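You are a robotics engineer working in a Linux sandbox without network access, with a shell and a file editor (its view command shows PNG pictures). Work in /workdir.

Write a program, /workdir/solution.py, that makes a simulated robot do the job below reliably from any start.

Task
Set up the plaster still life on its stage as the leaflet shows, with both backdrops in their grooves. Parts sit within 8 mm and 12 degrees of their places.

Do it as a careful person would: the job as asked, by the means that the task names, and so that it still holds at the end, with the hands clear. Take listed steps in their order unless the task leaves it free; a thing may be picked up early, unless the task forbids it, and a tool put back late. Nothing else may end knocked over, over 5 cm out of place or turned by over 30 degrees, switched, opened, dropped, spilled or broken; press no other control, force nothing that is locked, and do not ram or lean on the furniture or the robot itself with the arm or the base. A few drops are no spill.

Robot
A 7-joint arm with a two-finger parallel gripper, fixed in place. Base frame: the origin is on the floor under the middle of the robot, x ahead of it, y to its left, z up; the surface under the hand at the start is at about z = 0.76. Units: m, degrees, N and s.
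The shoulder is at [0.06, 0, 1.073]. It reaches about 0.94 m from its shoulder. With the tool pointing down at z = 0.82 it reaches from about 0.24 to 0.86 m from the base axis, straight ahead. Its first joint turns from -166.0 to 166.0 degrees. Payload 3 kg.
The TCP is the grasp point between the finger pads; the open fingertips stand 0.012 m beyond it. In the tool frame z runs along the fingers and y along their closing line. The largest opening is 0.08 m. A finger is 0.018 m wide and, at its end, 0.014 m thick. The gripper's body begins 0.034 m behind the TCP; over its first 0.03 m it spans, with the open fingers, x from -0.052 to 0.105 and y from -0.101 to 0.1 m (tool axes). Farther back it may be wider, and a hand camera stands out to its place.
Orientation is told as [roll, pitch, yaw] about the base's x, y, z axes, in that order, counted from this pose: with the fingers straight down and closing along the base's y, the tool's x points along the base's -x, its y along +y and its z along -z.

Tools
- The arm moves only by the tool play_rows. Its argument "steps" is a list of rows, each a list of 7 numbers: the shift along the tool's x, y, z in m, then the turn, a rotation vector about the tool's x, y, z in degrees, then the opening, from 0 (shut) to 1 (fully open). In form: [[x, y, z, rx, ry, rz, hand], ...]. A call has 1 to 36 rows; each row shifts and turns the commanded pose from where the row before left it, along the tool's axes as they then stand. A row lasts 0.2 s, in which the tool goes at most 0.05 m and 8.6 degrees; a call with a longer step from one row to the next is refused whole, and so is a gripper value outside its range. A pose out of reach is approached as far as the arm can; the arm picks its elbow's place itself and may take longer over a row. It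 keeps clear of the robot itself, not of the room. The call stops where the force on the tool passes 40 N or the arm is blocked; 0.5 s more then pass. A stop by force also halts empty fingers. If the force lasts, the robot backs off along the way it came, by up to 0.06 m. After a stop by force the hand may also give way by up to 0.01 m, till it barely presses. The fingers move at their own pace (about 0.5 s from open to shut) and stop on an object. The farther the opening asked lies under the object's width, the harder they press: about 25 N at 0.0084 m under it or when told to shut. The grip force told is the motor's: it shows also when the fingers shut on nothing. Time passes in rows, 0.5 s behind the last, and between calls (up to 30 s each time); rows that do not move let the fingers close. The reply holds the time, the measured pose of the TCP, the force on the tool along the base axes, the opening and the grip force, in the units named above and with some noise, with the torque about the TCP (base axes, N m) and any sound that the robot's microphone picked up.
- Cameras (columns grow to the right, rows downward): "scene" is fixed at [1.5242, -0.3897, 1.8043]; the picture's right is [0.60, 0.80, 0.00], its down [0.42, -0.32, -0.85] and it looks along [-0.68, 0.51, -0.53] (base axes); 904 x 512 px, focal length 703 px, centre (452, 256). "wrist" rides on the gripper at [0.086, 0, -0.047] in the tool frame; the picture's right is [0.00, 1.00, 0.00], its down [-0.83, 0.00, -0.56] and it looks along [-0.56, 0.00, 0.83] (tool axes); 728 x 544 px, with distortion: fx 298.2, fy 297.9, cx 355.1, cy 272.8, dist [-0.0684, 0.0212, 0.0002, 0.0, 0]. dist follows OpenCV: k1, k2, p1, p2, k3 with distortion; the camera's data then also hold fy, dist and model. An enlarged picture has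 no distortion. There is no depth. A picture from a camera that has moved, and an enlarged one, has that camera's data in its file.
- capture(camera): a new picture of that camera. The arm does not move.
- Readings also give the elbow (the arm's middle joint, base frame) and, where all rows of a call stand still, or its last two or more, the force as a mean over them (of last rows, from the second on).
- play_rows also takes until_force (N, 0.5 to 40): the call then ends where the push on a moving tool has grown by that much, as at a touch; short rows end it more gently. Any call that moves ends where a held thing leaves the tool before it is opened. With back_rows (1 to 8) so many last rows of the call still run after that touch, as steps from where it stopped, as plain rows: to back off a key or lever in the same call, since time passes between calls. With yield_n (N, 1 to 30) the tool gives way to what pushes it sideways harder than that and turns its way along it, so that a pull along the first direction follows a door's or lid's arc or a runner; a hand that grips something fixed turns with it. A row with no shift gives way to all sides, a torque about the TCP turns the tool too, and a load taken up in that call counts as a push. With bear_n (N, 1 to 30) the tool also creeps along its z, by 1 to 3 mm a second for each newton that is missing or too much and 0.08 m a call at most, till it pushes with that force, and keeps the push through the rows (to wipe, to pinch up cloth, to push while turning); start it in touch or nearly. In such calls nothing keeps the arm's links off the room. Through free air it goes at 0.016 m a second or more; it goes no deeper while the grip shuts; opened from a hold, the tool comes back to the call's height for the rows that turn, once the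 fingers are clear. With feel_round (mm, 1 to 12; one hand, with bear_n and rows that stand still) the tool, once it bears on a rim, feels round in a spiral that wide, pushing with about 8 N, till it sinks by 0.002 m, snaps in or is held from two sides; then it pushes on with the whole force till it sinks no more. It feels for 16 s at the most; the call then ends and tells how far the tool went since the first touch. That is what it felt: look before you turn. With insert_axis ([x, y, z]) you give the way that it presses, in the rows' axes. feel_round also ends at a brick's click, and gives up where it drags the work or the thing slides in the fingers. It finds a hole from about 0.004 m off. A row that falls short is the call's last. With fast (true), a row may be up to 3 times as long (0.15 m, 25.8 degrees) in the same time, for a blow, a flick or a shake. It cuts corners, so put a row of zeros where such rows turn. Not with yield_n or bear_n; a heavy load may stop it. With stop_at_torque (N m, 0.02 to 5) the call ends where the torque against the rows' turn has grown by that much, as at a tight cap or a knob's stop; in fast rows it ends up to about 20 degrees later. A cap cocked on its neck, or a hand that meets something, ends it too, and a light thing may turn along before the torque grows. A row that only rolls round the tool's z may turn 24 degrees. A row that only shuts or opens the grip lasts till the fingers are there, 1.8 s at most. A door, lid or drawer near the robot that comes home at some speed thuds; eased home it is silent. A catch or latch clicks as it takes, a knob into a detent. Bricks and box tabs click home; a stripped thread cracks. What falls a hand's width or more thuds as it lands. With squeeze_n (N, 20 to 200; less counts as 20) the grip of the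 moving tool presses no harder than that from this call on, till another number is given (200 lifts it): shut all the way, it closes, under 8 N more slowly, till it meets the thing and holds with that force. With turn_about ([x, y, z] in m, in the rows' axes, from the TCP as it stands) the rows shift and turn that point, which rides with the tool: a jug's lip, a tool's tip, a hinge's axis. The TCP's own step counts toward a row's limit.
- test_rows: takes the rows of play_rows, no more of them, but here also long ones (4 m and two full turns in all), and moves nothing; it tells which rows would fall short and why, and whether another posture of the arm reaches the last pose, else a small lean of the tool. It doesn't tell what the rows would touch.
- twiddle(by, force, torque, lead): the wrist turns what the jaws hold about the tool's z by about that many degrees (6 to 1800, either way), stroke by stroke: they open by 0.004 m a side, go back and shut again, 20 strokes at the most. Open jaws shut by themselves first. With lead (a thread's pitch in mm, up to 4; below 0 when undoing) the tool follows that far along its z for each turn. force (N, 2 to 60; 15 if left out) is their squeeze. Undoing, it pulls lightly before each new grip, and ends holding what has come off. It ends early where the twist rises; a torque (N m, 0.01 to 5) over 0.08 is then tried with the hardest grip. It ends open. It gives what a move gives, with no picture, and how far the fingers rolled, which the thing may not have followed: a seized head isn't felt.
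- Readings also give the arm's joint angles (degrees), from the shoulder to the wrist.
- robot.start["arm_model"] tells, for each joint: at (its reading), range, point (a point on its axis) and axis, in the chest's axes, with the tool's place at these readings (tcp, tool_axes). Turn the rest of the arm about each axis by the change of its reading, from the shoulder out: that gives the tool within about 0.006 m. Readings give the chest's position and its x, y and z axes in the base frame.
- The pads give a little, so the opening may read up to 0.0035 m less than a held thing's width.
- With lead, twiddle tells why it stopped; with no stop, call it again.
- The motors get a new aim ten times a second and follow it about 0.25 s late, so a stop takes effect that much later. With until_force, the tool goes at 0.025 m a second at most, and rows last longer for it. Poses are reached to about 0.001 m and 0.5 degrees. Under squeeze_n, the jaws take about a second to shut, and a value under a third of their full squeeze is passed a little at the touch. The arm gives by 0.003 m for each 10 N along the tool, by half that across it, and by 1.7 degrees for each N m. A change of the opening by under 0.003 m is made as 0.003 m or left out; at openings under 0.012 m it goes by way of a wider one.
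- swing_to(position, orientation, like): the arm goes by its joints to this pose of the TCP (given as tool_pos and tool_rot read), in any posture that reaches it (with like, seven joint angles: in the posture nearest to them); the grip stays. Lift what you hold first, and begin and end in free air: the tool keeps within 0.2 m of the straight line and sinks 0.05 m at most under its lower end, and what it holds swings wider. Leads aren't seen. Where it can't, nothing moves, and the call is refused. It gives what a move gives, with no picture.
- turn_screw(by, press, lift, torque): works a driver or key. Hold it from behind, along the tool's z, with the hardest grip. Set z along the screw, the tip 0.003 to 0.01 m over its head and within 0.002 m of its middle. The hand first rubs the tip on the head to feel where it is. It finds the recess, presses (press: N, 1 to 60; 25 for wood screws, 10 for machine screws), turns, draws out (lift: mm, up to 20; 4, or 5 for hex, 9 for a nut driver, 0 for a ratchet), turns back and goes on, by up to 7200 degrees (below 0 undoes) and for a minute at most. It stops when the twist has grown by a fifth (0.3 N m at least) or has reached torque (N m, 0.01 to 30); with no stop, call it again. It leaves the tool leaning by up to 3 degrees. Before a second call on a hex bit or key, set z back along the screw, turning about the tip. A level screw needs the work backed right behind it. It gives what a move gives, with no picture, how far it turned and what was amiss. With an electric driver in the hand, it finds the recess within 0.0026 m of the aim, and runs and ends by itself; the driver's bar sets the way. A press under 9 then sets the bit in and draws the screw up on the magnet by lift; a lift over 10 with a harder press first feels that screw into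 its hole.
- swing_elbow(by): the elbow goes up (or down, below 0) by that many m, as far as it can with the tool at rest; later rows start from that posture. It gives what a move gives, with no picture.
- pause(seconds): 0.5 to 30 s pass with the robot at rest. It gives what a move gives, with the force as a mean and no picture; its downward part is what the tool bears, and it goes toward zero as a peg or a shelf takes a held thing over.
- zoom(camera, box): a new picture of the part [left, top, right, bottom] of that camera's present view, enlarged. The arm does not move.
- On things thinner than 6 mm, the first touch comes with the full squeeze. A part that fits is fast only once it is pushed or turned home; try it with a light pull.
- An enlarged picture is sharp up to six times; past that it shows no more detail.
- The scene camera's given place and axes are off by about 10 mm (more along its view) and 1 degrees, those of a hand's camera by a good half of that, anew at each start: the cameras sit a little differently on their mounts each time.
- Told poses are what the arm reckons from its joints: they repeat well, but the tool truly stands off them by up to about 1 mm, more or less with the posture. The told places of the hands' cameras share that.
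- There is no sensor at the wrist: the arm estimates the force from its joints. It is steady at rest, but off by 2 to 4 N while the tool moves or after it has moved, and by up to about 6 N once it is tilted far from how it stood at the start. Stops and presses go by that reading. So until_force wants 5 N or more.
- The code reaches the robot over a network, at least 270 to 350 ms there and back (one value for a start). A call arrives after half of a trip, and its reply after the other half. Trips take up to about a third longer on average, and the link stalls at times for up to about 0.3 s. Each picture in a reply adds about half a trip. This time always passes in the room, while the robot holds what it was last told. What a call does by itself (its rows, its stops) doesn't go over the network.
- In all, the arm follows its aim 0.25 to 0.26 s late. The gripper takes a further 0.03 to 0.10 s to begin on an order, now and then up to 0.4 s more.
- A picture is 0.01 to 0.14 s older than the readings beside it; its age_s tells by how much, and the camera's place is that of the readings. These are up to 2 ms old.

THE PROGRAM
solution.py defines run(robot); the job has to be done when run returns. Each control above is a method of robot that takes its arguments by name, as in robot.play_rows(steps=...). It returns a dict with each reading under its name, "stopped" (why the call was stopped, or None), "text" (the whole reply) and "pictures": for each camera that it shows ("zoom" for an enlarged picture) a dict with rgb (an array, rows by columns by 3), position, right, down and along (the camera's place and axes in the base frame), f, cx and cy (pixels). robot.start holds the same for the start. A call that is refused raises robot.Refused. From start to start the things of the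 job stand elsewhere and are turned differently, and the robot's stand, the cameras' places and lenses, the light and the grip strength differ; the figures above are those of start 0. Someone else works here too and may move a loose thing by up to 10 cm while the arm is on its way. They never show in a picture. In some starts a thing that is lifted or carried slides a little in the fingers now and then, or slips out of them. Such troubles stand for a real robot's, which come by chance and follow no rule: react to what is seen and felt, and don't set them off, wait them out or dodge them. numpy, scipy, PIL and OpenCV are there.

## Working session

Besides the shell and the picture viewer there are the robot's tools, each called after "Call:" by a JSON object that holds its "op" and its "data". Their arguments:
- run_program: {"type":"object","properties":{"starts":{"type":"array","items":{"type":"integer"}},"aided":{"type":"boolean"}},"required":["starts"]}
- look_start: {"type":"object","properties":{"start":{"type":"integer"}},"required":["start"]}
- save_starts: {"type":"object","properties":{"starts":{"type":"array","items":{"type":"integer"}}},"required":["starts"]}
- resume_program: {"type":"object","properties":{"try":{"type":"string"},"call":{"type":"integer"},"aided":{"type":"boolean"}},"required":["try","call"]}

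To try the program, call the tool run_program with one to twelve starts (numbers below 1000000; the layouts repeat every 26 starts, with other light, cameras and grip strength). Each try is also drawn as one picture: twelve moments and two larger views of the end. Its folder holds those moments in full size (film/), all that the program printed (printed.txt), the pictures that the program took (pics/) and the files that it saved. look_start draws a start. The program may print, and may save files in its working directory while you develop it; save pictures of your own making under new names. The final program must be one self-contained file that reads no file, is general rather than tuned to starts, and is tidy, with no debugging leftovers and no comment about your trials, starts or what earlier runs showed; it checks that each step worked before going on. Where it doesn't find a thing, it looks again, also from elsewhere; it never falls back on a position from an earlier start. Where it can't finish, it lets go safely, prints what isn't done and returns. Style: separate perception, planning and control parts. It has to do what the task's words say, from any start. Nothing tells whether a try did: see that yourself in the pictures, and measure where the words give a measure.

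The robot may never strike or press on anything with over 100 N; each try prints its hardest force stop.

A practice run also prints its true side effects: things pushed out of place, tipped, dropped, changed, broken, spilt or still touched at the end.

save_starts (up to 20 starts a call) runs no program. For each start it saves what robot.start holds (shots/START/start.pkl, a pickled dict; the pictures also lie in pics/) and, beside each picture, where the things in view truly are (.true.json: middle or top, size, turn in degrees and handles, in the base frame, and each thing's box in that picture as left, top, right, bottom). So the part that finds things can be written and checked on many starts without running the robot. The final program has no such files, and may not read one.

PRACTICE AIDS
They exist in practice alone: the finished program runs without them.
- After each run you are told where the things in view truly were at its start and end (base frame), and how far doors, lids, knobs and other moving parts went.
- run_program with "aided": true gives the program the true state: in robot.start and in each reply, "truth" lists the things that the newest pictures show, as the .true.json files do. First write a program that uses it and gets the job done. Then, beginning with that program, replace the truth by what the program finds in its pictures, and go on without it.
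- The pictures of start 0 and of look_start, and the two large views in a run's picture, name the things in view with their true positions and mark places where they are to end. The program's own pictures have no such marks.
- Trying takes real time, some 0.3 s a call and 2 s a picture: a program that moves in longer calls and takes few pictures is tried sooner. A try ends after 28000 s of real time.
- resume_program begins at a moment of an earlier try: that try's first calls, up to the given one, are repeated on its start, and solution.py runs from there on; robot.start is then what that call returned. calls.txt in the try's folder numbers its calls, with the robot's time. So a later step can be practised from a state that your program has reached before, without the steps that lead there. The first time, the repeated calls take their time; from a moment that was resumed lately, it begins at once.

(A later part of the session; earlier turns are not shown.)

Call:
{"op": "run_program", "data": {"starts": [130,131,132,133,134,135,136,137,138,139,140,141], "aided": true}}

```text
start 130: the program ran to its end; ended at 1386 s after 552 calls; force stops 0; side effects: none; picture: runs/046_start130/film.png
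truly, at the start (base frame, m): still-life stage middle [0.625, 0.501, 0.769], turned -75.0 degrees; wide backdrop middle [0.122, 0.567, 0.834], turned 6.0 degrees; narrow backdrop middle [0.248, 0.542, 0.834], turned 6.0 degrees; plaster cube middle [0.175, 0.434, 0.8], turned -19.0 degrees; plaster tube middle [0.017, 0.511, 0.81], turned 66.0 degrees; plaster cone middle [-0.044, 0.396, 0.771], turned 87.0 degrees; plaster ball middle [0.267, 0.448, 0.798], turned 104.0 degrees; plaster prism middle [0.139, 0.511, 0.802], turned -5.0 degrees; cast board middle [0.175, 0.496, 0.768], turned 6.0 degrees; sharpener crank middle [-0.087, 0.75, 0.811], turned to 0.0 degrees (shut 0.0, open 360.0); still-life leaflet middle [0.268, 0.74, 0.893], turned 0.0 degrees; shavings tray middle [0.001, 0.75, 0.783], turned 0.0 degrees
truly, at the end (base frame, m): still-life stage middle [0.621, 0.498, 0.769], turned -75.0 degrees; wide backdrop middle [0.692, 0.509, 0.836], turned 105.0 degrees; narrow backdrop middle [0.594, 0.602, 0.836], turned 15.0 degrees; plaster cube middle [0.63, 0.549, 0.802], turned -135.0 degrees; plaster tube middle [0.665, 0.446, 0.812], turned -16.0 degrees; plaster cone middle [0.63, 0.549, 0.866], turned 36.0 degrees; plaster ball middle [0.665, 0.446, 0.864], turned 99.0 degrees; plaster prism middle [0.579, 0.474, 0.804], turned 45.0 degrees; plain ear cup middle [0.801, 0.73, 0.801], turned to 0.0 degrees (shut 0.0, open 95.0); folding headphones middle [0.788, 0.768, 0.784], turned 0.0 degrees; headphones power key middle [0.789, 0.802, 0.831], slid to -0.0 (shut 0.0, open 0.001)
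truly, parts that move: sharpener crank turns from 0 (shut) to 360 (open) degrees: 0 at the start, 0 to 0 on the way, 0 at the end; eraser case lid turns from 0 (shut) to 120 (open) degrees: -0 at the start, -0 to -0 on the way, -0 at the end; plain ear cup turns from 0 (shut) to 95 (open) degrees: 0 at the start, 0 to 0 on the way, 0 at the end; keyed ear cup turns from 0 (shut) to 95 (open) degrees: 0 at the start, 0 to 0 on the way, 0 at the end; headphones power key slides from 0 (shut) to 1 (open) mm: -0 at the start, -0 to -0 on the way, -0 at the end
Setback: the arm was stopped: cube dropped by the drill.
Setback: the tube is not where it was.
Setback: the arm was stopped: tube dropped by the drill.
Setback: the arm was stopped: cone dropped by the drill.
Setback: the arm was stopped: stopped in row 6: the held thing left the tool; the commanded pose is now the measured one.
Setback: the arm was stopped: stopped in row 4: the held thing left the tool; the commanded pose is now the measured one.
Setback: the arm was stopped: prism dropped by the drill.
Setback: the arm was stopped: stopped in row 11: the held thing left the tool; the commanded pose is now the measured one.
Setback: the arm was stopped: stopped in row 12: the held thing left the tool; the commanded pose is now the measured one.
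The still life is set up.

start 131: the program ran to its end; ended at 952 s after 385 calls; force stops 0; side effects: none; picture: runs/046_start131/film.png
truly, at the start (base frame, m): still-life stage middle [0.523, 0.591, 0.769], turned -146.0 degrees; wide backdrop middle [0.144, 0.664, 0.834], turned -3.0 degrees; narrow backdrop middle [0.265, 0.62, 0.834], turned -3.0 degrees; plaster cube middle [0.135, 0.464, 0.791], turned 93.0 degrees; plaster tube middle [-0.047, 0.582, 0.78], turned 92.0 degrees; plaster cone middle [-0.053, 0.525, 0.771], turned 28.0 degrees; plaster ball middle [0.251, 0.525, 0.798], turned -122.0 degrees; plaster prism middle [0.105, 0.545, 0.802], turned 128.0 degrees; cast board middle [0.185, 0.585, 0.768], turned -3.0 degrees; still-life leaflet middle [0.268, 0.84, 0.893], turned 0.0 degrees
truly, at the end (base frame, m): still-life stage middle [0.508, 0.566, 0.769], turned -150.0 degrees; wide backdrop middle [0.539, 0.498, 0.836], turned 30.0 degrees; narrow backdrop middle [0.602, 0.621, 0.836], turned -60.0 degrees; plaster cube middle [0.561, 0.572, 0.802], turned 150.0 degrees; plaster tube middle [0.469, 0.507, 0.812], turned -136.0 degrees; plaster cone middle [0.561, 0.573, 0.866], turned -171.0 degrees; plaster ball middle [0.469, 0.507, 0.864], turned -53.0 degrees; plaster prism middle [0.474, 0.597, 0.804], turned 30.0 degrees; cast board middle [0.185, 0.584, 0.768], turned -3.0 degrees; still-life leaflet middle [0.268, 0.84, 0.893], turned 0.0 degrees
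truly, parts that move: sharpener crank turns from 0 (shut) to 360 (open) degrees: 0 at the start, 0 to 0 on the way, 0 at the end; plain ear cup turns from 0 (shut) to 95 (open) degrees: 0 at the start, 0 to 0 on the way, 0 at the end; eraser case lid turns from 0 (shut) to 120 (open) degrees: -0 at the start, -0 to -0 on the way, -0 at the end; keyed ear cup turns from 0 (shut) to 95 (open) degrees: 0 at the start, 0 to 0 on the way, 0 at the end
Setback: the arm was stopped: tube dropped by the drill.
Setback: the arm was stopped: cone dropped by the drill.
Setback: the arm was stopped: ball dropped by the drill.
Setback: the arm was stopped: prism dropped by the drill.
The still life is set up.

start 132: the program ran to its end; ended at 1121 s after 430 calls; force stops 0; side effects: none; picture: runs/046_start132/film.png
truly, at the start (base frame, m): still-life stage middle [0.44, 0.637, 0.769], turned -89.0 degrees; wide backdrop middle [-0.057, 0.733, 0.834], turned -4.0 degrees; narrow backdrop middle [0.063, 0.688, 0.834], turned -4.0 degrees; plaster cube middle [-0.013, 0.533, 0.792], turned -103.0 degrees; plaster tube middle [0.128, 0.736, 0.81], turned 69.0 degrees; plaster cone middle [-0.049, 0.67, 0.816], turned 169.0 degrees; plaster ball middle [0.1, 0.599, 0.795], turned -4.0 degrees; plaster prism middle [-0.156, 0.67, 0.802], turned 96.0 degrees; cast board middle [-0.017, 0.654, 0.768], turned -4.0 degrees; still-life leaflet middle [0.118, 0.89, 0.893], turned 0.0 degrees
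truly, at the end (base frame, m): still-life stage middle [0.437, 0.634, 0.769], turned -89.0 degrees; wide backdrop middle [0.515, 0.628, 0.836], turned -89.0 degrees; narrow backdrop middle [0.435, 0.745, 0.836], turned -179.0 degrees; plaster cube middle [0.457, 0.682, 0.802], turned 31.0 degrees; plaster tube middle [0.468, 0.573, 0.812], turned -172.0 degrees; plaster cone middle [0.458, 0.683, 0.866], turned 134.0 degrees; plaster ball middle [0.468, 0.573, 0.864], turned -65.0 degrees; plaster prism middle [0.392, 0.621, 0.804], turned 152.0 degrees
truly, parts that move: sharpener crank turns from 0 (shut) to 360 (open) degrees: 0 at the start, 0 to 0 on the way, 0 at the end; eraser case lid turns from 0 (shut) to 120 (open) degrees: -0 at the start, -0 to -0 on the way, -0 at the end; plain ear cup turns from 0 (shut) to 95 (open) degrees: 0 at the start, 0 to 0 on the way, 0 at the end; headphones power key slides from 0 (shut) to 1 (open) mm: -0 at the start, -0 to -0 on the way, -0 at the end; keyed ear cup turns from 0 (shut) to 95 (open) degrees: 0 at the start, 0 to 0 on the way, 0 at the end
Setback: the arm was stopped: cube dropped by the drill.
Setback: the arm was stopped: tube dropped by the drill.
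Setback: the cone can't be set down as it is held.
Setback: there is no place to put the cone aside.
Setback: the arm was stopped: ball dropped by the drill.
Setback: the arm was stopped: prism dropped by the drill.
The still life is set up.

start 133: the program ran to its end; ended at 1701 s after 608 calls; force stops 0; side effects: none; picture: runs/046_start133/film.png
truly, at the start (base frame, m): still-life stage middle [0.517, 0.643, 0.769], turned 11.0 degrees; wide backdrop middle [0.123, 0.704, 0.834], turned -5.0 degrees; narrow backdrop middle [0.242, 0.656, 0.834], turned -5.0 degrees; plaster cube middle [0.117, 0.575, 0.8], turned -5.0 degrees; plaster tube middle [-0.044, 0.664, 0.78], turned -95.0 degrees; plaster cone middle [0.032, 0.55, 0.816], turned -129.0 degrees; plaster ball middle [0.384, 0.583, 0.782], turned -154.0 degrees; plaster prism middle [0.187, 0.543, 0.802], turned -125.0 degrees; cast board middle [0.161, 0.624, 0.768], turned -5.0 degrees
truly, at the end (base frame, m): still-life stage middle [0.516, 0.642, 0.769], turned 11.0 degrees; wide backdrop middle [0.509, 0.719, 0.836], turned 11.0 degrees; narrow backdrop middle [0.409, 0.62, 0.836], turned -79.0 degrees; plaster cube middle [0.038, 0.573, 0.8], turned 176.0 degrees; plaster tube middle [0.576, 0.683, 0.812], turned -162.0 degrees; plaster cone middle [0.017, 0.648, 0.816], turned 169.0 degrees; plaster ball middle [0.29, 0.566, 0.798], turned 101.0 degrees; plaster prism middle [0.187, 0.539, 0.802], turned -125.0 degrees; cast board middle [0.161, 0.62, 0.768], turned -4.0 degrees; sharpener crank middle [-0.087, 0.9, 0.811], turned to 0.0 degrees (shut 0.0, open 360.0)
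truly, parts that move: sharpener crank turns from 0 (shut) to 360 (open) degrees: 0 at the start, 0 to 0 on the way, 0 at the end; eraser case lid turns from 0 (shut) to 120 (open) degrees: -0 at the start, -0 to -0 on the way, -0 at the end; plain ear cup turns from 0 (shut) to 95 (open) degrees: 0 at the start, 0 to 0 on the way, 0 at the end; keyed ear cup turns from 0 (shut) to 95 (open) degrees: 0 at the start, 0 to 0 on the way, 0 at the end
Setback: the arm was stopped: ball dropped by the drill.
Setback: the arm was stopped: tube dropped by the drill.
Setback: the arm was stopped: cone dropped by the drill.
Setback: the cone could not be made out.
Setback: there is no way to move the cone.
Gave up (_Cap): .
Not done: cube, cone, ball, prism.

start 134: the program ran to its end; ended at 1008 s after 352 calls; force stops 0; side effects: sl cone on the floor; picture: runs/046_start134/film.png
truly, at the start (base frame, m): still-life stage middle [0.404, 0.604, 0.769], turned -173.0 degrees; wide backdrop middle [-0.026, 0.698, 0.834], turned 0.0 degrees; narrow backdrop middle [0.097, 0.66, 0.834], turned 0.0 degrees; plaster cube middle [-0.022, 0.538, 0.8], turned -4.0 degrees; plaster tube middle [0.212, 0.485, 0.78], turned 41.0 degrees; plaster cone middle [0.108, 0.491, 0.805], turned -177.0 degrees; plaster ball middle [0.25, 0.614, 0.782], turned 84.0 degrees; plaster prism middle [-0.198, 0.521, 0.781], turned -71.0 degrees; cast board middle [0.019, 0.622, 0.768], turned 0.0 degrees
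truly, at the end (base frame, m): still-life stage middle [0.403, 0.603, 0.769], turned -174.0 degrees; wide backdrop middle [0.403, 0.528, 0.836], turned 6.0 degrees; narrow backdrop middle [0.514, 0.614, 0.836], turned -84.0 degrees; plaster cube middle [0.453, 0.587, 0.802], turned 36.0 degrees; plaster tube middle [0.344, 0.569, 0.812], turned 28.0 degrees; plaster cone middle [0.126, 0.134, 0.057], turned -162.0 degrees; plaster ball middle [0.25, 0.614, 0.782], turned 84.0 degrees; plaster prism middle [-0.198, 0.521, 0.781], turned -71.0 degrees; plain ear cup middle [0.651, 0.83, 0.801], turned to 0.0 degrees (shut 0.0, open 95.0); folding headphones middle [0.638, 0.868, 0.784], turned 0.0 degrees; headphones power key middle [0.639, 0.902, 0.831], slid to -0.0 (shut 0.0, open 0.001)
truly, parts that move: sharpener crank turns from 0 (shut) to 360 (open) degrees: 0 at the start, 0 to 0 on the way, 0 at the end; eraser case lid turns from 0 (shut) to 120 (open) degrees: -0 at the start, -0 to -0 on the way, -0 at the end; plain ear cup turns from 0 (shut) to 95 (open) degrees: 0 at the start, 0 to 0 on the way, 0 at the end; keyed ear cup turns from 0 (shut) to 95 (open) degrees: 0 at the start, 0 to 0 on the way, 0 at the end; headphones power key slides from 0 (shut) to 1 (open) mm: -0 at the start, -0 to -0 on the way, -0 at the end
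Setback: the arm was stopped: tube dropped by the drill.
Setback: the arm was stopped: cone dropped by the drill.
Setback: there is no place to look from.
Setback: there is no place to look from.
Setback: there is no place to look from.
Setback: there is no place to look from.
Setback: there is no place to look from.
Not done: cone, ball, prism.

start 135: the program ran to its end; ended at 982 s after 393 calls; force stops 0; side effects: none; picture: runs/046_start135/film.png
truly, at the start (base frame, m): still-life stage middle [0.577, 0.605, 0.769], turned 175.0 degrees; wide backdrop middle [0.175, 0.681, 0.834], turned 0.0 degrees; narrow backdrop middle [0.298, 0.643, 0.834], turned 0.0 degrees; plaster cube middle [0.18, 0.553, 0.8], turned 0.0 degrees; plaster tube middle [0.072, 0.627, 0.81], turned 86.0 degrees; plaster cone middle [0.087, 0.553, 0.816], turned -33.0 degrees; plaster ball middle [0.325, 0.545, 0.798], turned -92.0 degrees; plaster prism middle [0.25, 0.532, 0.802], turned -119.0 degrees
truly, at the end (base frame, m): still-life stage middle [0.554, 0.572, 0.769], turned 174.0 degrees; wide backdrop middle [0.539, 0.503, 0.836], turned -6.0 degrees; narrow backdrop middle [0.661, 0.561, 0.836], turned -96.0 degrees; plaster cube middle [0.6, 0.545, 0.802], turned -156.0 degrees; plaster tube middle [0.487, 0.55, 0.812], turned -153.0 degrees; plaster cone middle [0.6, 0.545, 0.866], turned -69.0 degrees; plaster ball middle [0.487, 0.55, 0.864], turned -16.0 degrees; plaster prism middle [0.545, 0.618, 0.804], turned -66.0 degrees
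truly, parts that move: sharpener crank turns from 0 (shut) to 360 (open) degrees: 0 at the start, 0 to 0 on the way, 0 at the end; plain ear cup turns from 0 (shut) to 95 (open) degrees: 0 at the start, 0 to 0 on the way, 0 at the end; eraser case lid turns from 0 (shut) to 120 (open) degrees: -0 at the start, -0 to -0 on the way, -0 at the end; keyed ear cup turns from 0 (shut) to 95 (open) degrees: 0 at the start, 0 to 0 on the way, 0 at the end
Setback: the arm was stopped: tube dropped by the drill.
Setback: the arm was stopped: cone dropped by the drill.
Setback: the arm was stopped: ball dropped by the drill.
Setback: the arm was stopped: prism dropped by the drill.
The still life is set up.

start 136: the program ran to its end; ended at 977 s after 405 calls; force stops 0; side effects: none; picture: runs/046_start136/film.png
truly, at the start (base frame, m): still-life stage middle [0.636, 0.064, 0.769], turned -130.0 degrees; wide backdrop middle [0.446, 0.404, 0.834], turned -46.0 degrees; narrow backdrop middle [0.505, 0.289, 0.834], turned -46.0 degrees; plaster cube middle [0.401, 0.327, 0.8], turned -128.0 degrees; plaster tube middle [0.349, 0.412, 0.81], turned -46.0 degrees; plaster cone middle [0.287, 0.379, 0.816], turned 71.0 degrees; plaster ball middle [0.451, 0.256, 0.798], turned 123.0 degrees; plaster prism middle [0.334, 0.191, 0.781], turned 135.0 degrees
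truly, at the end (base frame, m): still-life stage middle [0.636, 0.064, 0.769], turned -130.0 degrees; wide backdrop middle [0.686, 0.013, 0.836], turned -130.0 degrees; narrow backdrop middle [0.703, 0.144, 0.836], turned -40.0 degrees; plaster cube middle [0.683, 0.088, 0.802], turned 170.0 degrees; plaster tube middle [0.619, -0.003, 0.812], turned -178.0 degrees; plaster cone middle [0.683, 0.088, 0.866], turned 55.0 degrees; plaster ball middle [0.619, -0.003, 0.864], turned 70.0 degrees; plaster prism middle [0.595, 0.083, 0.804], turned -129.0 degrees; cast board middle [0.423, 0.318, 0.768], turned -46.0 degrees; still-life leaflet middle [0.642, 0.404, 0.893], turned -45.0 degrees
truly, parts that move: sharpener crank turns from 0 (shut) to 360 (open) degrees: 0 at the start, 0 to 0 on the way, 0 at the end; plain ear cup turns from 0 (shut) to 95 (open) degrees: 0 at the start, 0 to 0 on the way, 0 at the end; keyed ear cup turns from 0 (shut) to 95 (open) degrees: 0 at the start, 0 to 0 on the way, 0 at the end; eraser case lid turns from 0 (shut) to 120 (open) degrees: -0 at the start, -0 to -0 on the way, -0 at the end
Setback: the arm was stopped: cube dropped by the drill.
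Setback: the arm was stopped: tube dropped by the drill.
Setback: the arm was stopped: cone dropped by the drill.
Setback: the arm was stopped: prism dropped by the drill.
The still life is set up.

start 137: the program ran to its end; ended at 843 s after 347 calls; force stops 0; side effects: none; picture: runs/046_start137/film.png
truly, at the start (base frame, m): still-life stage middle [0.54, 0.624, 0.769], turned 9.0 degrees; wide backdrop middle [0.124, 0.689, 0.834], turned -4.0 degrees; narrow backdrop middle [0.244, 0.642, 0.834], turned -4.0 degrees; plaster cube middle [0.059, 0.631, 0.8], turned 113.0 degrees; plaster tube middle [0.312, 0.724, 0.796], turned 68.0 degrees; plaster cone middle [0.008, 0.494, 0.806], turned 100.0 degrees; plaster ball middle [0.274, 0.54, 0.798], turned -91.0 degrees; plaster prism middle [0.193, 0.528, 0.802], turned 60.0 degrees; cast board middle [0.163, 0.609, 0.768], turned -4.0 degrees
truly, at the end (base frame, m): still-life stage middle [0.538, 0.623, 0.769], turned 10.0 degrees; wide backdrop middle [0.533, 0.693, 0.836], turned 10.0 degrees; narrow backdrop middle [0.428, 0.604, 0.836], turned -80.0 degrees; plaster cube middle [0.488, 0.637, 0.802], turned 129.0 degrees; plaster tube middle [0.596, 0.66, 0.812], turned 14.0 degrees; plaster cone middle [0.487, 0.636, 0.866], turned -16.0 degrees; plaster ball middle [0.596, 0.66, 0.864], turned -135.0 degrees; plaster prism middle [0.558, 0.579, 0.804], turned -111.0 degrees; still-life leaflet middle [0.268, 0.84, 0.893], turned 0.0 degrees; eraser case lid middle [0.52, 0.947, 0.787], turned to -0.0 degrees (shut 0.0, open 120.0); eraser case middle [0.52, 0.95, 0.773], turned 0.0 degrees; cast board middle [0.163, 0.609, 0.768], turned -4.0 degrees
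truly, parts that move: eraser case lid turns from 0 (shut) to 120 (open) degrees: -0 at the start, -0 to -0 on the way, -0 at the end; sharpener crank turns from 0 (shut) to 360 (open) degrees: 0 at the start, 0 to 0 on the way, 0 at the end; plain ear cup turns from 0 (shut) to 95 (open) degrees: 0 at the start, 0 to 0 on the way, 0 at the end; keyed ear cup turns from 0 (shut) to 95 (open) degrees: 0 at the start, 0 to 0 on the way, 0 at the end; headphones power key slides from 0 (shut) to 1 (open) mm: -0 at the start, -0 to -0 on the way, -0 at the end
Setback: the arm was stopped: cube dropped by the drill.
Setback: the arm was stopped: tube dropped by the drill.
Setback: the arm was stopped: cone dropped by the drill.
Setback: the arm was stopped: prism dropped by the drill.
The still life is set up.

start 138: the program ran to its end; ended at 850 s after 350 calls; force stops 1, the hardest at 40 N; side effects: none; picture: runs/046_start138/film.png
truly, at the start (base frame, m): still-life stage middle [0.711, 0.096, 0.769], turned -51.0 degrees; wide backdrop middle [0.452, 0.48, 0.834], turned -45.0 degrees; narrow backdrop middle [0.512, 0.365, 0.834], turned -45.0 degrees; plaster cube middle [0.408, 0.332, 0.8], turned 116.0 degrees; plaster tube middle [0.385, 0.459, 0.81], turned 152.0 degrees; plaster cone middle [0.26, 0.386, 0.805], turned -167.0 degrees; plaster ball middle [0.489, 0.266, 0.798], turned 150.0 degrees; plaster prism middle [0.434, 0.168, 0.781], turned 136.0 degrees; cast board middle [0.43, 0.394, 0.768], turned -45.0 degrees; still-life leaflet middle [0.642, 0.475, 0.893], turned -45.0 degrees
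truly, at the end (base frame, m): still-life stage middle [0.711, 0.096, 0.769], turned -51.0 degrees; wide backdrop middle [0.773, 0.137, 0.836], turned -51.0 degrees; narrow backdrop middle [0.644, 0.176, 0.836], turned -141.0 degrees; plaster cube middle [0.699, 0.147, 0.802], turned 159.0 degrees; plaster tube middle [0.771, 0.067, 0.812], turned -16.0 degrees; plaster cone middle [0.698, 0.147, 0.866], turned 162.0 degrees; plaster ball middle [0.771, 0.067, 0.864], turned -104.0 degrees; plaster prism middle [0.685, 0.06, 0.804], turned -51.0 degrees
truly, parts that move: plain ear cup turns from 0 (shut) to 95 (open) degrees: 0 at the start, 0 to 0 on the way, 0 at the end; sharpener crank turns from 0 (shut) to 360 (open) degrees: 0 at the start, 0 to 0 on the way, 0 at the end; eraser case lid turns from 0 (shut) to 120 (open) degrees: -0 at the start, -0 to -0 on the way, -0 at the end; keyed ear cup turns from 0 (shut) to 95 (open) degrees: 0 at the start, 0 to 0 on the way, 0 at the end; headphones power key slides from 0 (shut) to 1 (open) mm: -0 at the start, -0 to -0 on the way, -0 at the end
Setback: the arm was stopped: tube dropped by the drill.
Setback: the arm was stopped: cone dropped by the drill.
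Setback: the arm was stopped: ball dropped by the drill.
Setback: the arm was stopped: prism dropped by the drill.
The still life is set up.

start 139: the program ran to its end; ended at 717 s after 283 calls; force stops 0; side effects: none; picture: runs/046_start139/film.png
truly, at the start (base frame, m): still-life stage middle [0.702, 0.054, 0.769], turned -29.0 degrees; wide backdrop middle [0.525, 0.387, 0.834], turned -48.0 degrees; narrow backdrop middle [0.579, 0.27, 0.834], turned -48.0 degrees; plaster cube middle [0.486, 0.346, 0.8], turned 33.0 degrees; plaster tube middle [0.37, 0.495, 0.78], turned 42.0 degrees; plaster cone middle [0.315, 0.318, 0.805], turned 138.0 degrees; plaster ball middle [0.408, 0.264, 0.798], turned 175.0 degrees; plaster prism middle [0.497, 0.245, 0.802], turned -48.0 degrees; cast board middle [0.499, 0.303, 0.768], turned -48.0 degrees; still-life leaflet middle [0.713, 0.404, 0.893], turned -45.0 degrees
truly, at the end (base frame, m): still-life stage middle [0.701, 0.054, 0.769], turned -29.0 degrees; wide backdrop middle [0.742, 0.112, 0.836], turned -29.0 degrees; narrow backdrop middle [0.605, 0.107, 0.836], turned -119.0 degrees; plaster cube middle [0.67, 0.096, 0.802], turned -88.0 degrees; plaster tube middle [0.771, 0.049, 0.812], turned -154.0 degrees; plaster cone middle [0.681, 0.179, 0.771], turned -77.0 degrees; plaster ball middle [0.408, 0.264, 0.798], turned 174.0 degrees; plaster prism middle [0.497, 0.245, 0.802], turned -48.0 degrees; still-life leaflet middle [0.713, 0.404, 0.893], turned -45.0 degrees; cast board middle [0.499, 0.303, 0.768], turned -48.0 degrees; eraser case lid middle [0.967, 0.302, 0.787], turned to -0.0 degrees (shut 0.0, open 120.0); eraser case middle [0.969, 0.304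, 0.773], turned -45.0 degrees; folding headphones middle [1.1, 0.057, 0.784], turned -45.0 degrees; plain ear cup middle [1.083, 0.02, 0.801], turned to 0.0 degrees (shut 0.0, open 95.0); white block eraser middle [0.993, 0.456, 0.77], turned -39.0 degrees
truly, parts that move: sharpener crank turns from 0 (shut) to 360 (open) degrees: 0 at the start, 0 to 0 on the way, 0 at the end; eraser case lid turns from 0 (shut) to 120 (open) degrees: -0 at the start, -0 to -0 on the way, -0 at the end; plain ear cup turns from 0 (shut) to 95 (open) degrees: 0 at the start, 0 to 0 on the way, 0 at the end; keyed ear cup turns from 0 (shut) to 95 (open) degrees: 0 at the start, 0 to 0 on the way, 0 at the end
Setback: the cube is not where it was.
Setback: the arm was stopped: tube dropped by the drill.
Setback: the arm was stopped: cone dropped by the drill.
Setback: there is no way to move the cone.
Setback: there is no way to move the cone.
Setback: there is no way to move the cone.
Setback: there is no way to move the cone.
Setback: there is no way to move the cone.
Not done: cone, ball, prism.

start 140: the program ran to its end; ended at 1073 s after 396 calls; force stops 0; side effects: none; picture: runs/046_start140/film.png
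truly, at the start (base frame, m): still-life stage middle [0.603, 0.556, 0.769], turned -5.0 degrees; wide backdrop middle [0.179, 0.606, 0.834], turned -3.0 degrees; narrow backdrop middle [0.3, 0.562, 0.834], turned -3.0 degrees; plaster cube middle [0.154, 0.444, 0.8], turned 27.0 degrees; plaster tube middle [0.066, 0.565, 0.81], turned 166.0 degrees; plaster cone middle [0.07, 0.469, 0.816], turned 73.0 degrees; plaster ball middle [0.162, 0.555, 0.798], turned 39.0 degrees; plaster prism middle [0.287, 0.502, 0.802], turned -146.0 degrees; cast board middle [0.22, 0.528, 0.768], turned -3.0 degrees
truly, at the end (base frame, m): still-life stage middle [0.602, 0.555, 0.769], turned -4.0 degrees; wide backdrop middle [0.615, 0.632, 0.836], turned -4.0 degrees; narrow backdrop middle [0.49, 0.563, 0.836], turned 86.0 degrees; plaster cube middle [0.555, 0.579, 0.802], turned 28.0 degrees; plaster tube middle [0.667, 0.581, 0.812], turned 8.0 degrees; plaster cone middle [0.557, 0.577, 0.866], turned 32.0 degrees; plaster ball middle [0.52, 0.612, 0.8], turned -33.0 degrees; plaster prism middle [0.287, 0.501, 0.802], turned -146.0 degrees; sharpener crank middle [-0.037, 0.8, 0.811], turned to 0.0 degrees (shut 0.0, open 360.0); cast board middle [0.22, 0.528, 0.768], turned -3.0 degrees
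truly, parts that move: sharpener crank turns from 0 (shut) to 360 (open) degrees: 0 at the start, 0 to 0 on the way, 0 at the end; eraser case lid turns from 0 (shut) to 120 (open) degrees: -0 at the start, -0 to -0 on the way, -0 at the end; plain ear cup turns from 0 (shut) to 95 (open) degrees: 0 at the start, 0 to 0 on the way, 0 at the end; keyed ear cup turns from 0 (shut) to 95 (open) degrees: 0 at the start, 0 to 0 on the way, 0 at the end; headphones power key slides from 0 (shut) to 1 (open) mm: -0 at the start, -0 to -0 on the way, -0 at the end
Setback: the arm was stopped: tube dropped by the drill.
Setback: the arm was stopped: cone dropped by the drill.
Setback: the arm was stopped: ball dropped by the drill.
Gave up (Impasse): the ball was not found.
Not done: ball, prism.

start 141: the program ran to its end; ended at 1187 s after 473 calls; force stops 0; side effects: none; picture: runs/046_start141/film.png
truly, at the start (base frame, m): still-life stage middle [0.655, 0.095, 0.769], turned 118.0 degrees; wide backdrop middle [0.429, 0.464, 0.834], turned -45.0 degrees; narrow backdrop middle [0.489, 0.35, 0.834], turned -45.0 degrees; plaster cube middle [0.269, 0.547, 0.784], turned -33.0 degrees; plaster tube middle [0.561, 0.341, 0.81], turned 120.0 degrees; plaster cone middle [0.315, 0.398, 0.816], turned 133.0 degrees; plaster ball middle [0.533, 0.191, 0.782], turned -100.0 degrees; plaster prism middle [0.378, 0.28, 0.802], turned 37.0 degrees
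truly, at the end (base frame, m): still-life stage middle [0.653, 0.096, 0.769], turned 117.0 degrees; wide backdrop middle [0.587, 0.071, 0.836], turned -63.0 degrees; narrow backdrop middle [0.7, 0.003, 0.836], turned -153.0 degrees; plaster cube middle [0.654, 0.042, 0.802], turned 127.0 degrees; plaster tube middle [0.6, 0.139, 0.812], turned 151.0 degrees; plaster cone middle [0.656, 0.042, 0.866], turned 67.0 degrees; plaster ball middle [0.6, 0.139, 0.864], turned 164.0 degrees; plaster prism middle [0.687, 0.127, 0.804], turned 57.0 degrees; plain ear cup middle [1.012, 0.091, 0.801], turned to 0.0 degrees (shut 0.0, open 95.0); folding headphones middle [1.029, 0.128, 0.784], turned -45.0 degrees; keyed ear cup middle [1.062, 0.172, 0.8], turned to 0.0 degrees (shut 0.0, open 95.0)
truly, parts that move: sharpener crank turns from 0 (shut) to 360 (open) degrees: 0 at the start, 0 to 0 on the way, 0 at the end; eraser case lid turns from 0 (shut) to 120 (open) degrees: -0 at the start, -0 to -0 on the way, -0 at the end; plain ear cup turns from 0 (shut) to 95 (open) degrees: 0 at the start, 0 to 0 on the way, 0 at the end; keyed ear cup turns from 0 (shut) to 95 (open) degrees: 0 at the start, 0 to 0 on the way, 0 at the end; headphones power key slides from 0 (shut) to 1 (open) mm: -0 at the start, -0 to -0 on the way, -0 at the end
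Setback: the arm was stopped: cube dropped by the drill.
Setback: the arm was stopped: tube dropped by the drill.
Setback: there is no way to move the cone.
Setback: there is no free route.
Setback: the arm was stopped: ball dropped by the drill.
Setback: the cone can't be set down as it is held.
Setback: there is no place to put the cone aside.
Setback: the arm was stopped: prism dropped by the drill.
The still life is set up.
```

```bash
cd /workdir; wc -l src/*; ls runs | tail -20; cat dev/tr.py
```

```text
   113 src/10_geometry.py
   138 src/15_things.py
   326 src/20_vision.py
   366 src/30_finding.py
    81 src/40_kinematics.py
   177 src/45_room.py
   107 src/50_grasps.py
   422 src/55_planner.py
   148 src/57_routes.py
   167 src/60_arm.py
   296 src/70_lookout.py
   411 src/80_job.py
  2752 total
038_start219
039_start215
040_start215
041_start215
042_start215
043_start215
044_start215
045_start215
046_start130
046_start131
046_start132
046_start133
046_start134
046_start135
046_start136
046_start137
046_start138
046_start139
046_start140
046_start141
import sys,re
# tr.py RUN from to [drop-regex]
run=sys.argv[1].replace('_','_start'); a,b=int(sys.argv[2]),int(sys.argv[3]); drop=sys.argv[4] if len(sys.argv)>4 else 'carry|follow stage 1'
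out=[];last=None
for l in open(f'/workdir/runs/{run}/trace.txt'):
    m=re.match(r' *(\d+) +\d+s (.*)',l)
    if not m: out.append(l.rstrip()); continue
    c=int(m[1])
    if a<=c<=b and not re.search(drop,m[2]):
        t=m[2].replace(' backdrop','').replace('follow ','f.')
        t=re.sub(r'-?\d+\.\d+(e-\d+)?',lambda x:'%.2g'%float(x[0]) if abs(float(x[0]))>=.05 and abs(float(x[0]))<100 and 'spot' not in t else ('0' if abs(float(x[0]))<.0005 else x[0]),t)
        if c!=last: out.append(f'{c}: {t}')
        else: out[-1]+=' | '+t
        last=c
print('\n'.join(out))
```

```bash
cd /workdir; cat src/80_job.py
```

```text
# ======================================================================================
# Control: handling the things
# ======================================================================================

BESIDE_GROOVE = 0.008
MOST_SLIDE = 0.005
WIDTH_TOLERANCE = 0.006
LOOSE_OPENING = 0.01
PULL_PRESS, PULL_FORCE = 0.006, 25.0

# How far to the side of a groove, and how far short of its end, a backdrop's corner is aimed at each try.
GROOVE_TRIES = ((0.0, 0.006), (0.002, 0.014), (-0.002, 0.026), (0.004, 0.038), (-0.004, 0.038))

# How far a corner is pressed on, and drawn to either side, to find a groove that it has missed.
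SWEEPS = ((0.0015, 0.004), (0.0025, 0.0065))


class Hands:
    """Takes things, carries them, sets them down and pushes them."""

    def __init__(self, mover, planner, lookout):
        self.arm, self.mover, self.planner, self.lookout, self.scene = mover.arm, mover, planner, lookout, mover.scene

    def check_base(self, T):
        """Makes sure of the stage or the cast board if the pose is on it; tells whether it was where it had been."""
        return all(self.lookout.confirm(base) for base in BASES if self.scene.is_over(base, T))

    def take(self, name, plan):
        """Goes above a thing, checks that it is still there, grips it, checks the grip and lifts it."""
        grasp, grip = plan.grasp, inverse(plan.pick.place) @ plan.pick.tool
        self.arm.set_opening(grasp.span + 2 * FINGER_ROOM)
        self.mover.go(plan.pick, HOVER)
        if not (self.lookout.confirm(name) if name in PARTS else self.check_base(plan.pick.place)):
            raise Setback(f"the {name} is not where it was")
        alike = self.scene.poses[name] @ SYMMETRIES[name]
        tool = alike[np.argmin(pose_gap(alike, plan.pick.place)[1])] @ grip
        self.mover.slide(shifted(tool, 0.045 * way_out(tool)))
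        self.mover.slide(tool)
        self.arm.settle(tool)
        off = inverse(self.arm.tool) @ tool
        self.arm.set_opening(0.0)
        trace("grip", name, self.arm.opening, grasp.width, np.array(self.arm.reply["ft_force"]))
        if abs(self.arm.opening - grasp.width) > WIDTH_TOLERANCE or self.arm.opening < 0.002:
            self.scene.doubted.add(name)
            raise Setback(f"the fingers did not close on the {name} as expected")
        self.scene.held = Held(name, pose(None, off[:3, 3] * [1, 0, 1]) @ inverse(grasp.tool), grasp)
        del self.scene.poses[name]
        self.arm.move([shifted(self.arm.tool, height * UP) for height in (0.016, CARRIAGE[name].hover)], [0.004, SLOW])

    def pry(self, name, plan):
        """Slides a finger under the rim of a fallen backdrop, grips it there and raises it."""
        self.arm.set_opening(plan.opening)
        self.mover.go(plan, HOVER)
        self.mover.slide(plan.tool)
        self.scene.doubted.add(name)
        self.arm.move([plan.scoop[0], plan.scoop], 0.003, until_force=GUARD_FORCE)
        self.arm.set_opening(0.0)
        trace("hook", self.arm.opening, np.array(self.arm.reply["ft_force"]))
        self.scene.held = Held(name, inverse(plan.grasp.tool), plan.grasp)
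        del self.scene.poses[name]
        self.arm.move([plan.hoist], 0.004)
        trace("pried", self.arm.opening, np.array(self.arm.reply["ft_force"]))
        self.check_hold()

    def holds(self):
        return self.scene.held is not None and self.arm.opening > max(0.002, 0.4 * self.scene.held.grasp.width)

    def check_hold(self):
        if not self.holds():
            raise Setback(f"the {self.scene.held.name} slipped out of the fingers")

    def check_cone(self):
        """A cone that has slid toward its tip hangs low and may have swung; it would not stay on the cube."""
        held = self.scene.held
        if self.arm.opening < held.grasp.width - WIDTH_TOLERANCE:
            slide = (held.grasp.width - self.arm.opening) / CONE_TAPER
            self.scene.held = held._replace(pose=held.pose @ pose(None, -slide * UP))
            raise Setback("the cone has slid in the fingers")

    def release(self, T):
        """Lets go of the held thing, which should be at this pose."""
        name, _, grasp = self.scene.held
        self.scene.held = None
        self.scene.put(name, T)
        self.arm.set_opening(max(self.arm.opening, grasp.span) + 2 * RELEASE_ROOM)
        self.mover.rise(HOVER)

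    def anchored(self, T):
        """A function that gives this pose anew when the stage or the cast board under it has been measured anew."""
        for base in BASES:
            if self.scene.is_over(base, T):
                local = inverse(self.scene.poses[base]) @ T
                return lambda: self.scene.poses[base] @ local
        return lambda: T

    def carry_to(self, target):
        """Brings the held thing above its target, checking that on the way; gives the tool's pose at the target."""
        name, held, grasp = self.scene.held
        grasp, hover = grasp._replace(tool=inverse(held)), CARRIAGE[name].hover
        for _ in range(3):
            around = self.planner.surroundings()
            stance = self.planner.stance(name, only(target()), grasp, RELEASE_ROOM, around, q_now=self.arm.joints)
            if stance is None:
                raise Setback(f"the {name} can't be set down as it is held")
            trace("carry", stance.cost, tilt_of(stance.tool), stance.joints[3])
            grip = inverse(stance.place) @ stance.tool
            for stop_above in (True, False):
                self.mover.go(stance._replace(tool=target() @ grip), hover, stop_above)
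                self.check_hold()
                arrived = pose_gap(target() @ grip, self.arm.tool)[0] < hover + 0.005
                if not self.check_base(target()):
                    break
                if arrived:
                    return target() @ grip
        raise Setback(f"the place for the {name} could not be made sure of")

    def set_down(self, target):
        """Lowers the held part till it stands on something, and lets go."""
        name = self.scene.held.name
        tool = self.carry_to(target)
        above = shifted(tool, 0.03 * UP)
        if name == "cone" and self.scene.is_over("stage", target()):
            self.check_cone()
        self.mover.slide(above, 0.004)
        self.arm.settle(above)
        touched = self.arm.lower(tool[2, 3], 0.009)
        trace("set down", (self.arm.tool - tool)[:3, 3] * 1000, np.array(self.arm.reply["ft_force"]), touched)
        self.check_hold()
        if not touched:
            self.scene.doubted.update({RESTS_ON.get(name)} & set(self.scene.poses))
            raise Setback(f"there was nothing to set the {name} on")
        self.release(target())

    def insert(self, slot):
        """Sets the held backdrop into a groove, and lets go.

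        One corner goes in first and is slid to the groove's end; then the other one is swung down."""
        name = self.scene.held.name
        hover = CARRIAGE[name].hover
        for aside, run_up in GROOVE_TRIES:
            seated = shifted(self.carry_to(slot), aside * slot()[:3, 1])
            along, tipped = self.planner.lead_in(slot(), seated, self.arm.joints, run_up)
            short = shifted(tipped, -run_up * along)
            top = self.touch_beside(slot(), short, hover)
            if top is not None and top > GROOVE_DEPTH + MOST_SLIDE:
                self.regrip(slot(), seated, top)
                top = self.touch_beside(slot(), short, hover)
            if top is not None and self.dip(shifted(short, top * UP), slot()[:3, 1]):
                over = OVERRUN * along + (top - BITE) * UP
                self.arm.move([shifted(tipped, over), shifted(seated, over)], 0.003)
                floor = shifted(seated, OVERRUN / 2 * along + (top - GROOVE_DEPTH) * UP)
                self.arm.follow([floor, shifted(floor, -0.003 * UP)], CREEP, until_force=TOUCH_FORCE)
                trace("down", (inverse(slot()) @ self.arm.tool - inverse(slot()) @ floor)[:3, 3] * 1000, np.array(self.arm.reply["ft_force"]))
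                self.check_hold()
                return self.release(slot())
            self.arm.move([shifted(self.arm.tool, (seated[2, 3] + hover - self.arm.tool[2, 3]) * UP)], SLOW)
        raise Setback(f"the {name} did not go into its groove")

    def touch_beside(self, slot, tool, height):
        """Touches down next to a groove, from this height; gives how far above the pose the tool then is, or None."""
        base = self.scene.poses["stage" if self.scene.is_over("stage", slot) else "board"]
        inward = slot[:3, 1] * np.sign((base - slot)[:3, 3] @ slot[:3, 1])
        self.mover.slide(shifted(tool, BESIDE_GROOVE * inward + height * UP), 0.004)
        touched = self.arm.lower(tool[2, 3] + GROOVE_DEPTH, 0.015)
        self.check_hold()
        trace("beside", (self.arm.tool - tool)[2, 3] * 1000, touched)
        return (self.arm.tool - tool)[2, 3] if touched else None

    def regrip(self, slot, seated, top):
        """Squares up a backdrop that has slid down: lets it stand between the loosened fingers, and grips it anew."""
        top = self.touch_beside(slot, seated, top + 0.02)
        if top is not None:
            self.arm.loosen(LOOSE_OPENING, shifted(self.arm.tool, (GROOVE_DEPTH - top) * UP))
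            self.arm.set_opening(0.0)
            trace("regrip", (self.arm.tool - seated)[2, 3] * 1000, self.arm.opening, np.array(self.arm.reply["ft_force"]))
            self.check_hold()

    def dip(self, mouth, across):
        """Given the tool's pose with a corner at a groove's mouth: tells whether that could be lowered into it."""
        above, inside = shifted(mouth, 0.003 * UP), shifted(mouth, -BITE * UP)
        self.arm.move([shifted(self.arm.tool, 0.003 * UP), above], 0.004)
        self.arm.settle(above, 0.0004)
        for sweep in (*SWEEPS, None):
            self.arm.follow([inside], CREEP, until_force=TOUCH_FORCE)
            trace("dip", (self.arm.tool - mouth)[:3, 3] @ across * 1000, (self.arm.tool - mouth)[2, 3] * 1000, np.array(self.arm.reply["ft_force"]))
            self.check_hold()
            if self.arm.tool[2, 3] < inside[2, 3] + 0.002:
                return True
            if sweep:
                press, width = sweep
                self.arm.follow([shifted(mouth, side * width * across - press * UP) for side in (0, 1, -1, 0)], CREEP)
        return False

    def put(self, T):
        """Puts the held thing at this pose."""
        (self.insert if self.scene.held.name in BACKDROPS else self.set_down)(self.anchored(T))

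    def shove(self, push):
        """Lowers the fingertips beside a thing, pushes it, and draws back and up."""
        self.mover.slide(push.tool)
        self.arm.follow([push.end], 0.003, until_force=GUARD_FORCE)
        back = shifted(self.arm.tool, 0.006 * unit((push.tool - push.end)[:3, 3]))
        self.arm.move([back, shifted(back, HOVER * UP)], SLOW)

    def drag(self, pull):
        """Sets a fingertip's corner into a groove, draws the stage along by it, and rises."""
        way = (pull.end - pull.tool)[:3, 3]
        self.mover.slide(shifted(pull.tool, 0.02 * UP))
        if self.arm.lower(pull.tool[2, 3] - PULL_HOVER, 0.006):
            trace("hooked", (self.arm.tool - pull.tool)[2, 3] * 1000 + 5, np.array(self.arm.reply["ft_force"]))
            pressed = shifted(self.arm.tool, -PULL_PRESS * UP)
            self.arm.follow([pressed, shifted(pressed, way)], 0.003, until_force=PULL_FORCE)
            trace("drawn", self.arm.reply["stopped"], np.array(self.arm.reply["ft_force"]))
        self.arm.move([shifted(self.arm.tool, HOVER * UP)], SLOW)

    def let_go(self):
        """After a setback: puts aside what the hand still holds, opens it and draws it up."""
        if self.holds():
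            try:
                self.put_back()
            except Setback as setback:
                print(f"Setback: {setback}.")
        if self.scene.held:
            name, held, _ = self.scene.held
            if self.holds():
                self.arm.lower(TABLE + 0.06, 0.05)
            T = self.arm.tool @ held
            self.release(pose(turn(UP, yaw_of(T)), np.append(T[:2, 3], BOARD_TOP + HALF_HEIGHT[name])))
            self.scene.doubted.add(name)
        else:
            if self.arm.hand == 0 and self.arm.opening > 0.002:
                self.arm.set_opening(self.arm.opening + 2 * FINGER_ROOM)
            if self.arm.tool[2, 3] < VIEWING_FLOOR + 0.03:
                self.mover.rise(HOVER)

    def put_back(self):
        name, held, grasp = self.scene.held
        self.mover.rise(0.03)
        grasp, around = grasp._replace(tool=inverse(held)), self.planner.surroundings()
        stance = self.planner.stance(name, self.planner.rests(name), grasp, RELEASE_ROOM, around)
        if stance is None and name in LYING:
            stance = self.planner.stance(name, self.planner.lying_rests(name), grasp, RELEASE_ROOM, around)
        if stance is None:
            raise Setback(f"there is no place to put the {name} aside")
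        self.put(stance.place)


# ======================================================================================
# The job
# ======================================================================================

PLACE_DISTANCE, PLACE_ANGLE = 0.006, 9.0
STAGE_ALLOWANCE = 0.045
MOST_STEPS, MOST_SETBACKS, MOST_REPEATS = 40, 14, 4


class Job:
    """Sets up the still life, step by step as the leaflet shows."""

    def __init__(self, robot):
        kinematics = Kinematics(robot.start)
        self.scene, self.arm = Scene(), Arm(robot)
        self.planner = Planner(kinematics, self.scene)
        self.mover = Mover(self.arm, Navigator(kinematics, self.scene))
        self.lookout = Lookout(Eyes(robot, self.arm), self.mover)
        self.hands = Hands(self.mover, self.planner, self.lookout)
        self.stage_judged_at, self.stage_drawn_by = None, np.zeros(3)

    def in_place(self, name):
        """Whether a thing was in its place when it was last seen."""
        if name not in self.scene.poses or "stage" not in self.scene.poses:
            return False
        distance, angle = misplacement(name, self.scene.poses[name], self.scene.goal(name))
        if name in BACKDROPS:
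            return distance < 0.004 and angle < 1.0
        return distance < PLACE_DISTANCE and angle < PLACE_ANGLE

    def to_do(self):
        return [name for name in PLACES if not self.in_place(name) or name in self.scene.doubted]

    def run(self):
        """Works till all is seen to be in place, or till it has no more tries."""
        self.lookout.survey()
        setbacks, trouble_at = [], None
        for _ in range(MOST_STEPS):
            try:
                if trouble_at is not None:
                    self.lookout.look_back(trouble_at)
                    trouble_at = None
                if self.to_do():
                    self.step(self.to_do()[0])
                if not self.to_do():
                    self.lookout.inspect()
                if not self.to_do():
                    return
            except Setback as setback:
                print(f"Setback: {setback}.")
                setbacks.append(str(setback))
                trouble_at = self.arm.tool[:3, 3]
                self.hands.let_go()
                if len(setbacks) > MOST_SETBACKS or setbacks.count(setbacks[-1]) > MOST_REPEATS:
                    return

    def step(self, name):
        """One move toward a thing's being in its place."""
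        trace("STEP", name)
        for other in PLACES:
            may_be_covered = other in PARTS and any(self.scene.slot_of(plate) is None for plate in BACKDROPS)
            if not self.scene.knows(other) and not may_be_covered:
                self.lookout.examine(other)
        self.bring_stage_near()
        if self.in_place(name):
            return
        stranded = self.planner.stranded_by(name, self.to_do())
        if stranded:
            return self.move(stranded, Planner.way_aside)
        if name != "cube" or not self.cube_is_pushable():
            self.move(name, Planner.way_to_stage)
        if name == "cube" and self.cube_is_pushable():
            self.push_cube()

    def move(self, name, way, depth=0):
        """Moves a thing by a way of the planner's, after putting aside what hinders that."""
        for _ in range(3):
            self.arm.set_opening(FULL_OPENING)
            self.lookout.examine(name)
            plan = way(self.planner, name, self.arm.joints)
            if plan is not None:
                return self.carry_out(name, plan)
            hindrance = self.planner.hindrance(name, way) if depth < 2 else None
            trace("hindrance", name, hindrance)
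            if hindrance is None:
                break
            self.move(hindrance, Planner.way_aside, depth + 1)
            if hindrance == RESTS_ON.get(name):
                way = Planner.way_aside
        raise Setback(f"there is no way to move the {name}")

    def carry_out(self, name, plan):
        """Takes a thing to the plan's target, and checks where it ends."""
        trace("plan", name, self.scene.is_over("stage", plan.target), plan.cost, plan.grasp.tool[:3, 3] * 1000,
              tilt_of(plan.grasp.tool), type(plan).__name__, tilt_of((plan if isinstance(plan, Pry) else plan.pick).tool), angle_between(plan.target[:3, 2], UP))
        target = self.hands.anchored(plan.target)
        (self.hands.pry if isinstance(plan, Pry) else self.hands.take)(name, plan)
        self.hands.put(target())
        self.arm.set_opening(FULL_OPENING)
        self.lookout.examine(name)
        trace("placed", name, misplacement(name, self.scene.poses[name], target()))

    def bring_stage_near(self):
        """Draws the stage toward the robot while the steps to come would be out of easy reach."""
        first = self.scene.poses["stage"]
        if self.stage_judged_at is not None and pose_gap(first, self.stage_judged_at)[0] < 0.008:
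            return
        for _ in range(8):
            before = self.scene.poses["stage"]
            wish = self.planner.stage_wish(self.to_do(), STAGE_ALLOWANCE - np.linalg.norm(self.stage_drawn_by))
            trace("wish", wish)
            pull = None if wish is None else self.planner.stage_pull(pose(first[:3, :3], before[:3, 3] + wish))
            if pull is None:
                break
            trace("stage pull", pull.cost, (pull.end - pull.tool)[:3, 3] * 1000, tilt_of(pull.tool), pull.joints[3])
            self.arm.set_opening(pull.opening)
            self.mover.go(pull, HOVER)
            if self.hands.check_base(before):
                self.hands.drag(pull)
                self.lookout.search_base("stage")
                self.stage_drawn_by += (self.scene.poses["stage"] - before)[:3, 3]
        self.stage_judged_at = self.scene.poses["stage"]

    def cube_is_pushable(self):
        """Whether the cube stands on the stage, in line before its square."""
        goal, cube = self.scene.goal("cube"), self.scene.poses["cube"]
        side, short, height = apply(inverse(goal), cube[:3, 3])
        return (-0.11 < short < -0.002 and abs(side) < 0.005 - 0.3 * short and abs(height) < 0.006
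                and misplacement("cube", cube, goal)[1] < 25
                and self.planner.room_at("cube", np.array([cube, goal])).min() > 0)

    def push_cube(self):
        """Slides the cube into the corner between the backdrops, where the hand has no room to hold it."""
        self.arm.set_opening(FULL_OPENING)
        for _ in range(4):
            goal, cube = self.scene.goal("cube"), self.scene.poses["cube"]
            if pose_gap(cube, goal)[0] > 0.03:
                goal = shifted(goal, -0.018 * goal[:3, 1])
            push = self.planner.cube_push(cube, goal, self.arm.joints)
            if not np.isfinite(push.cost):
                raise Setback("the cube can't be pushed to its place")
            self.mover.go(push, HOVER)
            if not (self.hands.check_base(goal) and self.lookout.confirm("cube")):
                raise Setback("the cube is not where it was")
            self.hands.shove(push)
            self.scene.put("cube", goal)
            self.lookout.examine("cube")
            trace("pushed", (inverse(self.scene.goal("cube")) @ self.scene.poses["cube"])[:3, 3] * 1000)
            if not self.cube_is_pushable():
                return


def run(robot):
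    job = Job(robot)
    try:
        job.run()
    except Exception as reason:
        print(f"Gave up ({type(reason).__name__}): {reason}.")
        with suppress(Setback, Impasse):
            job.hands.let_go()
    left = job.to_do()
    print(f"Not done: {', '.join(left)}." if left else "The still life is set up.")
```

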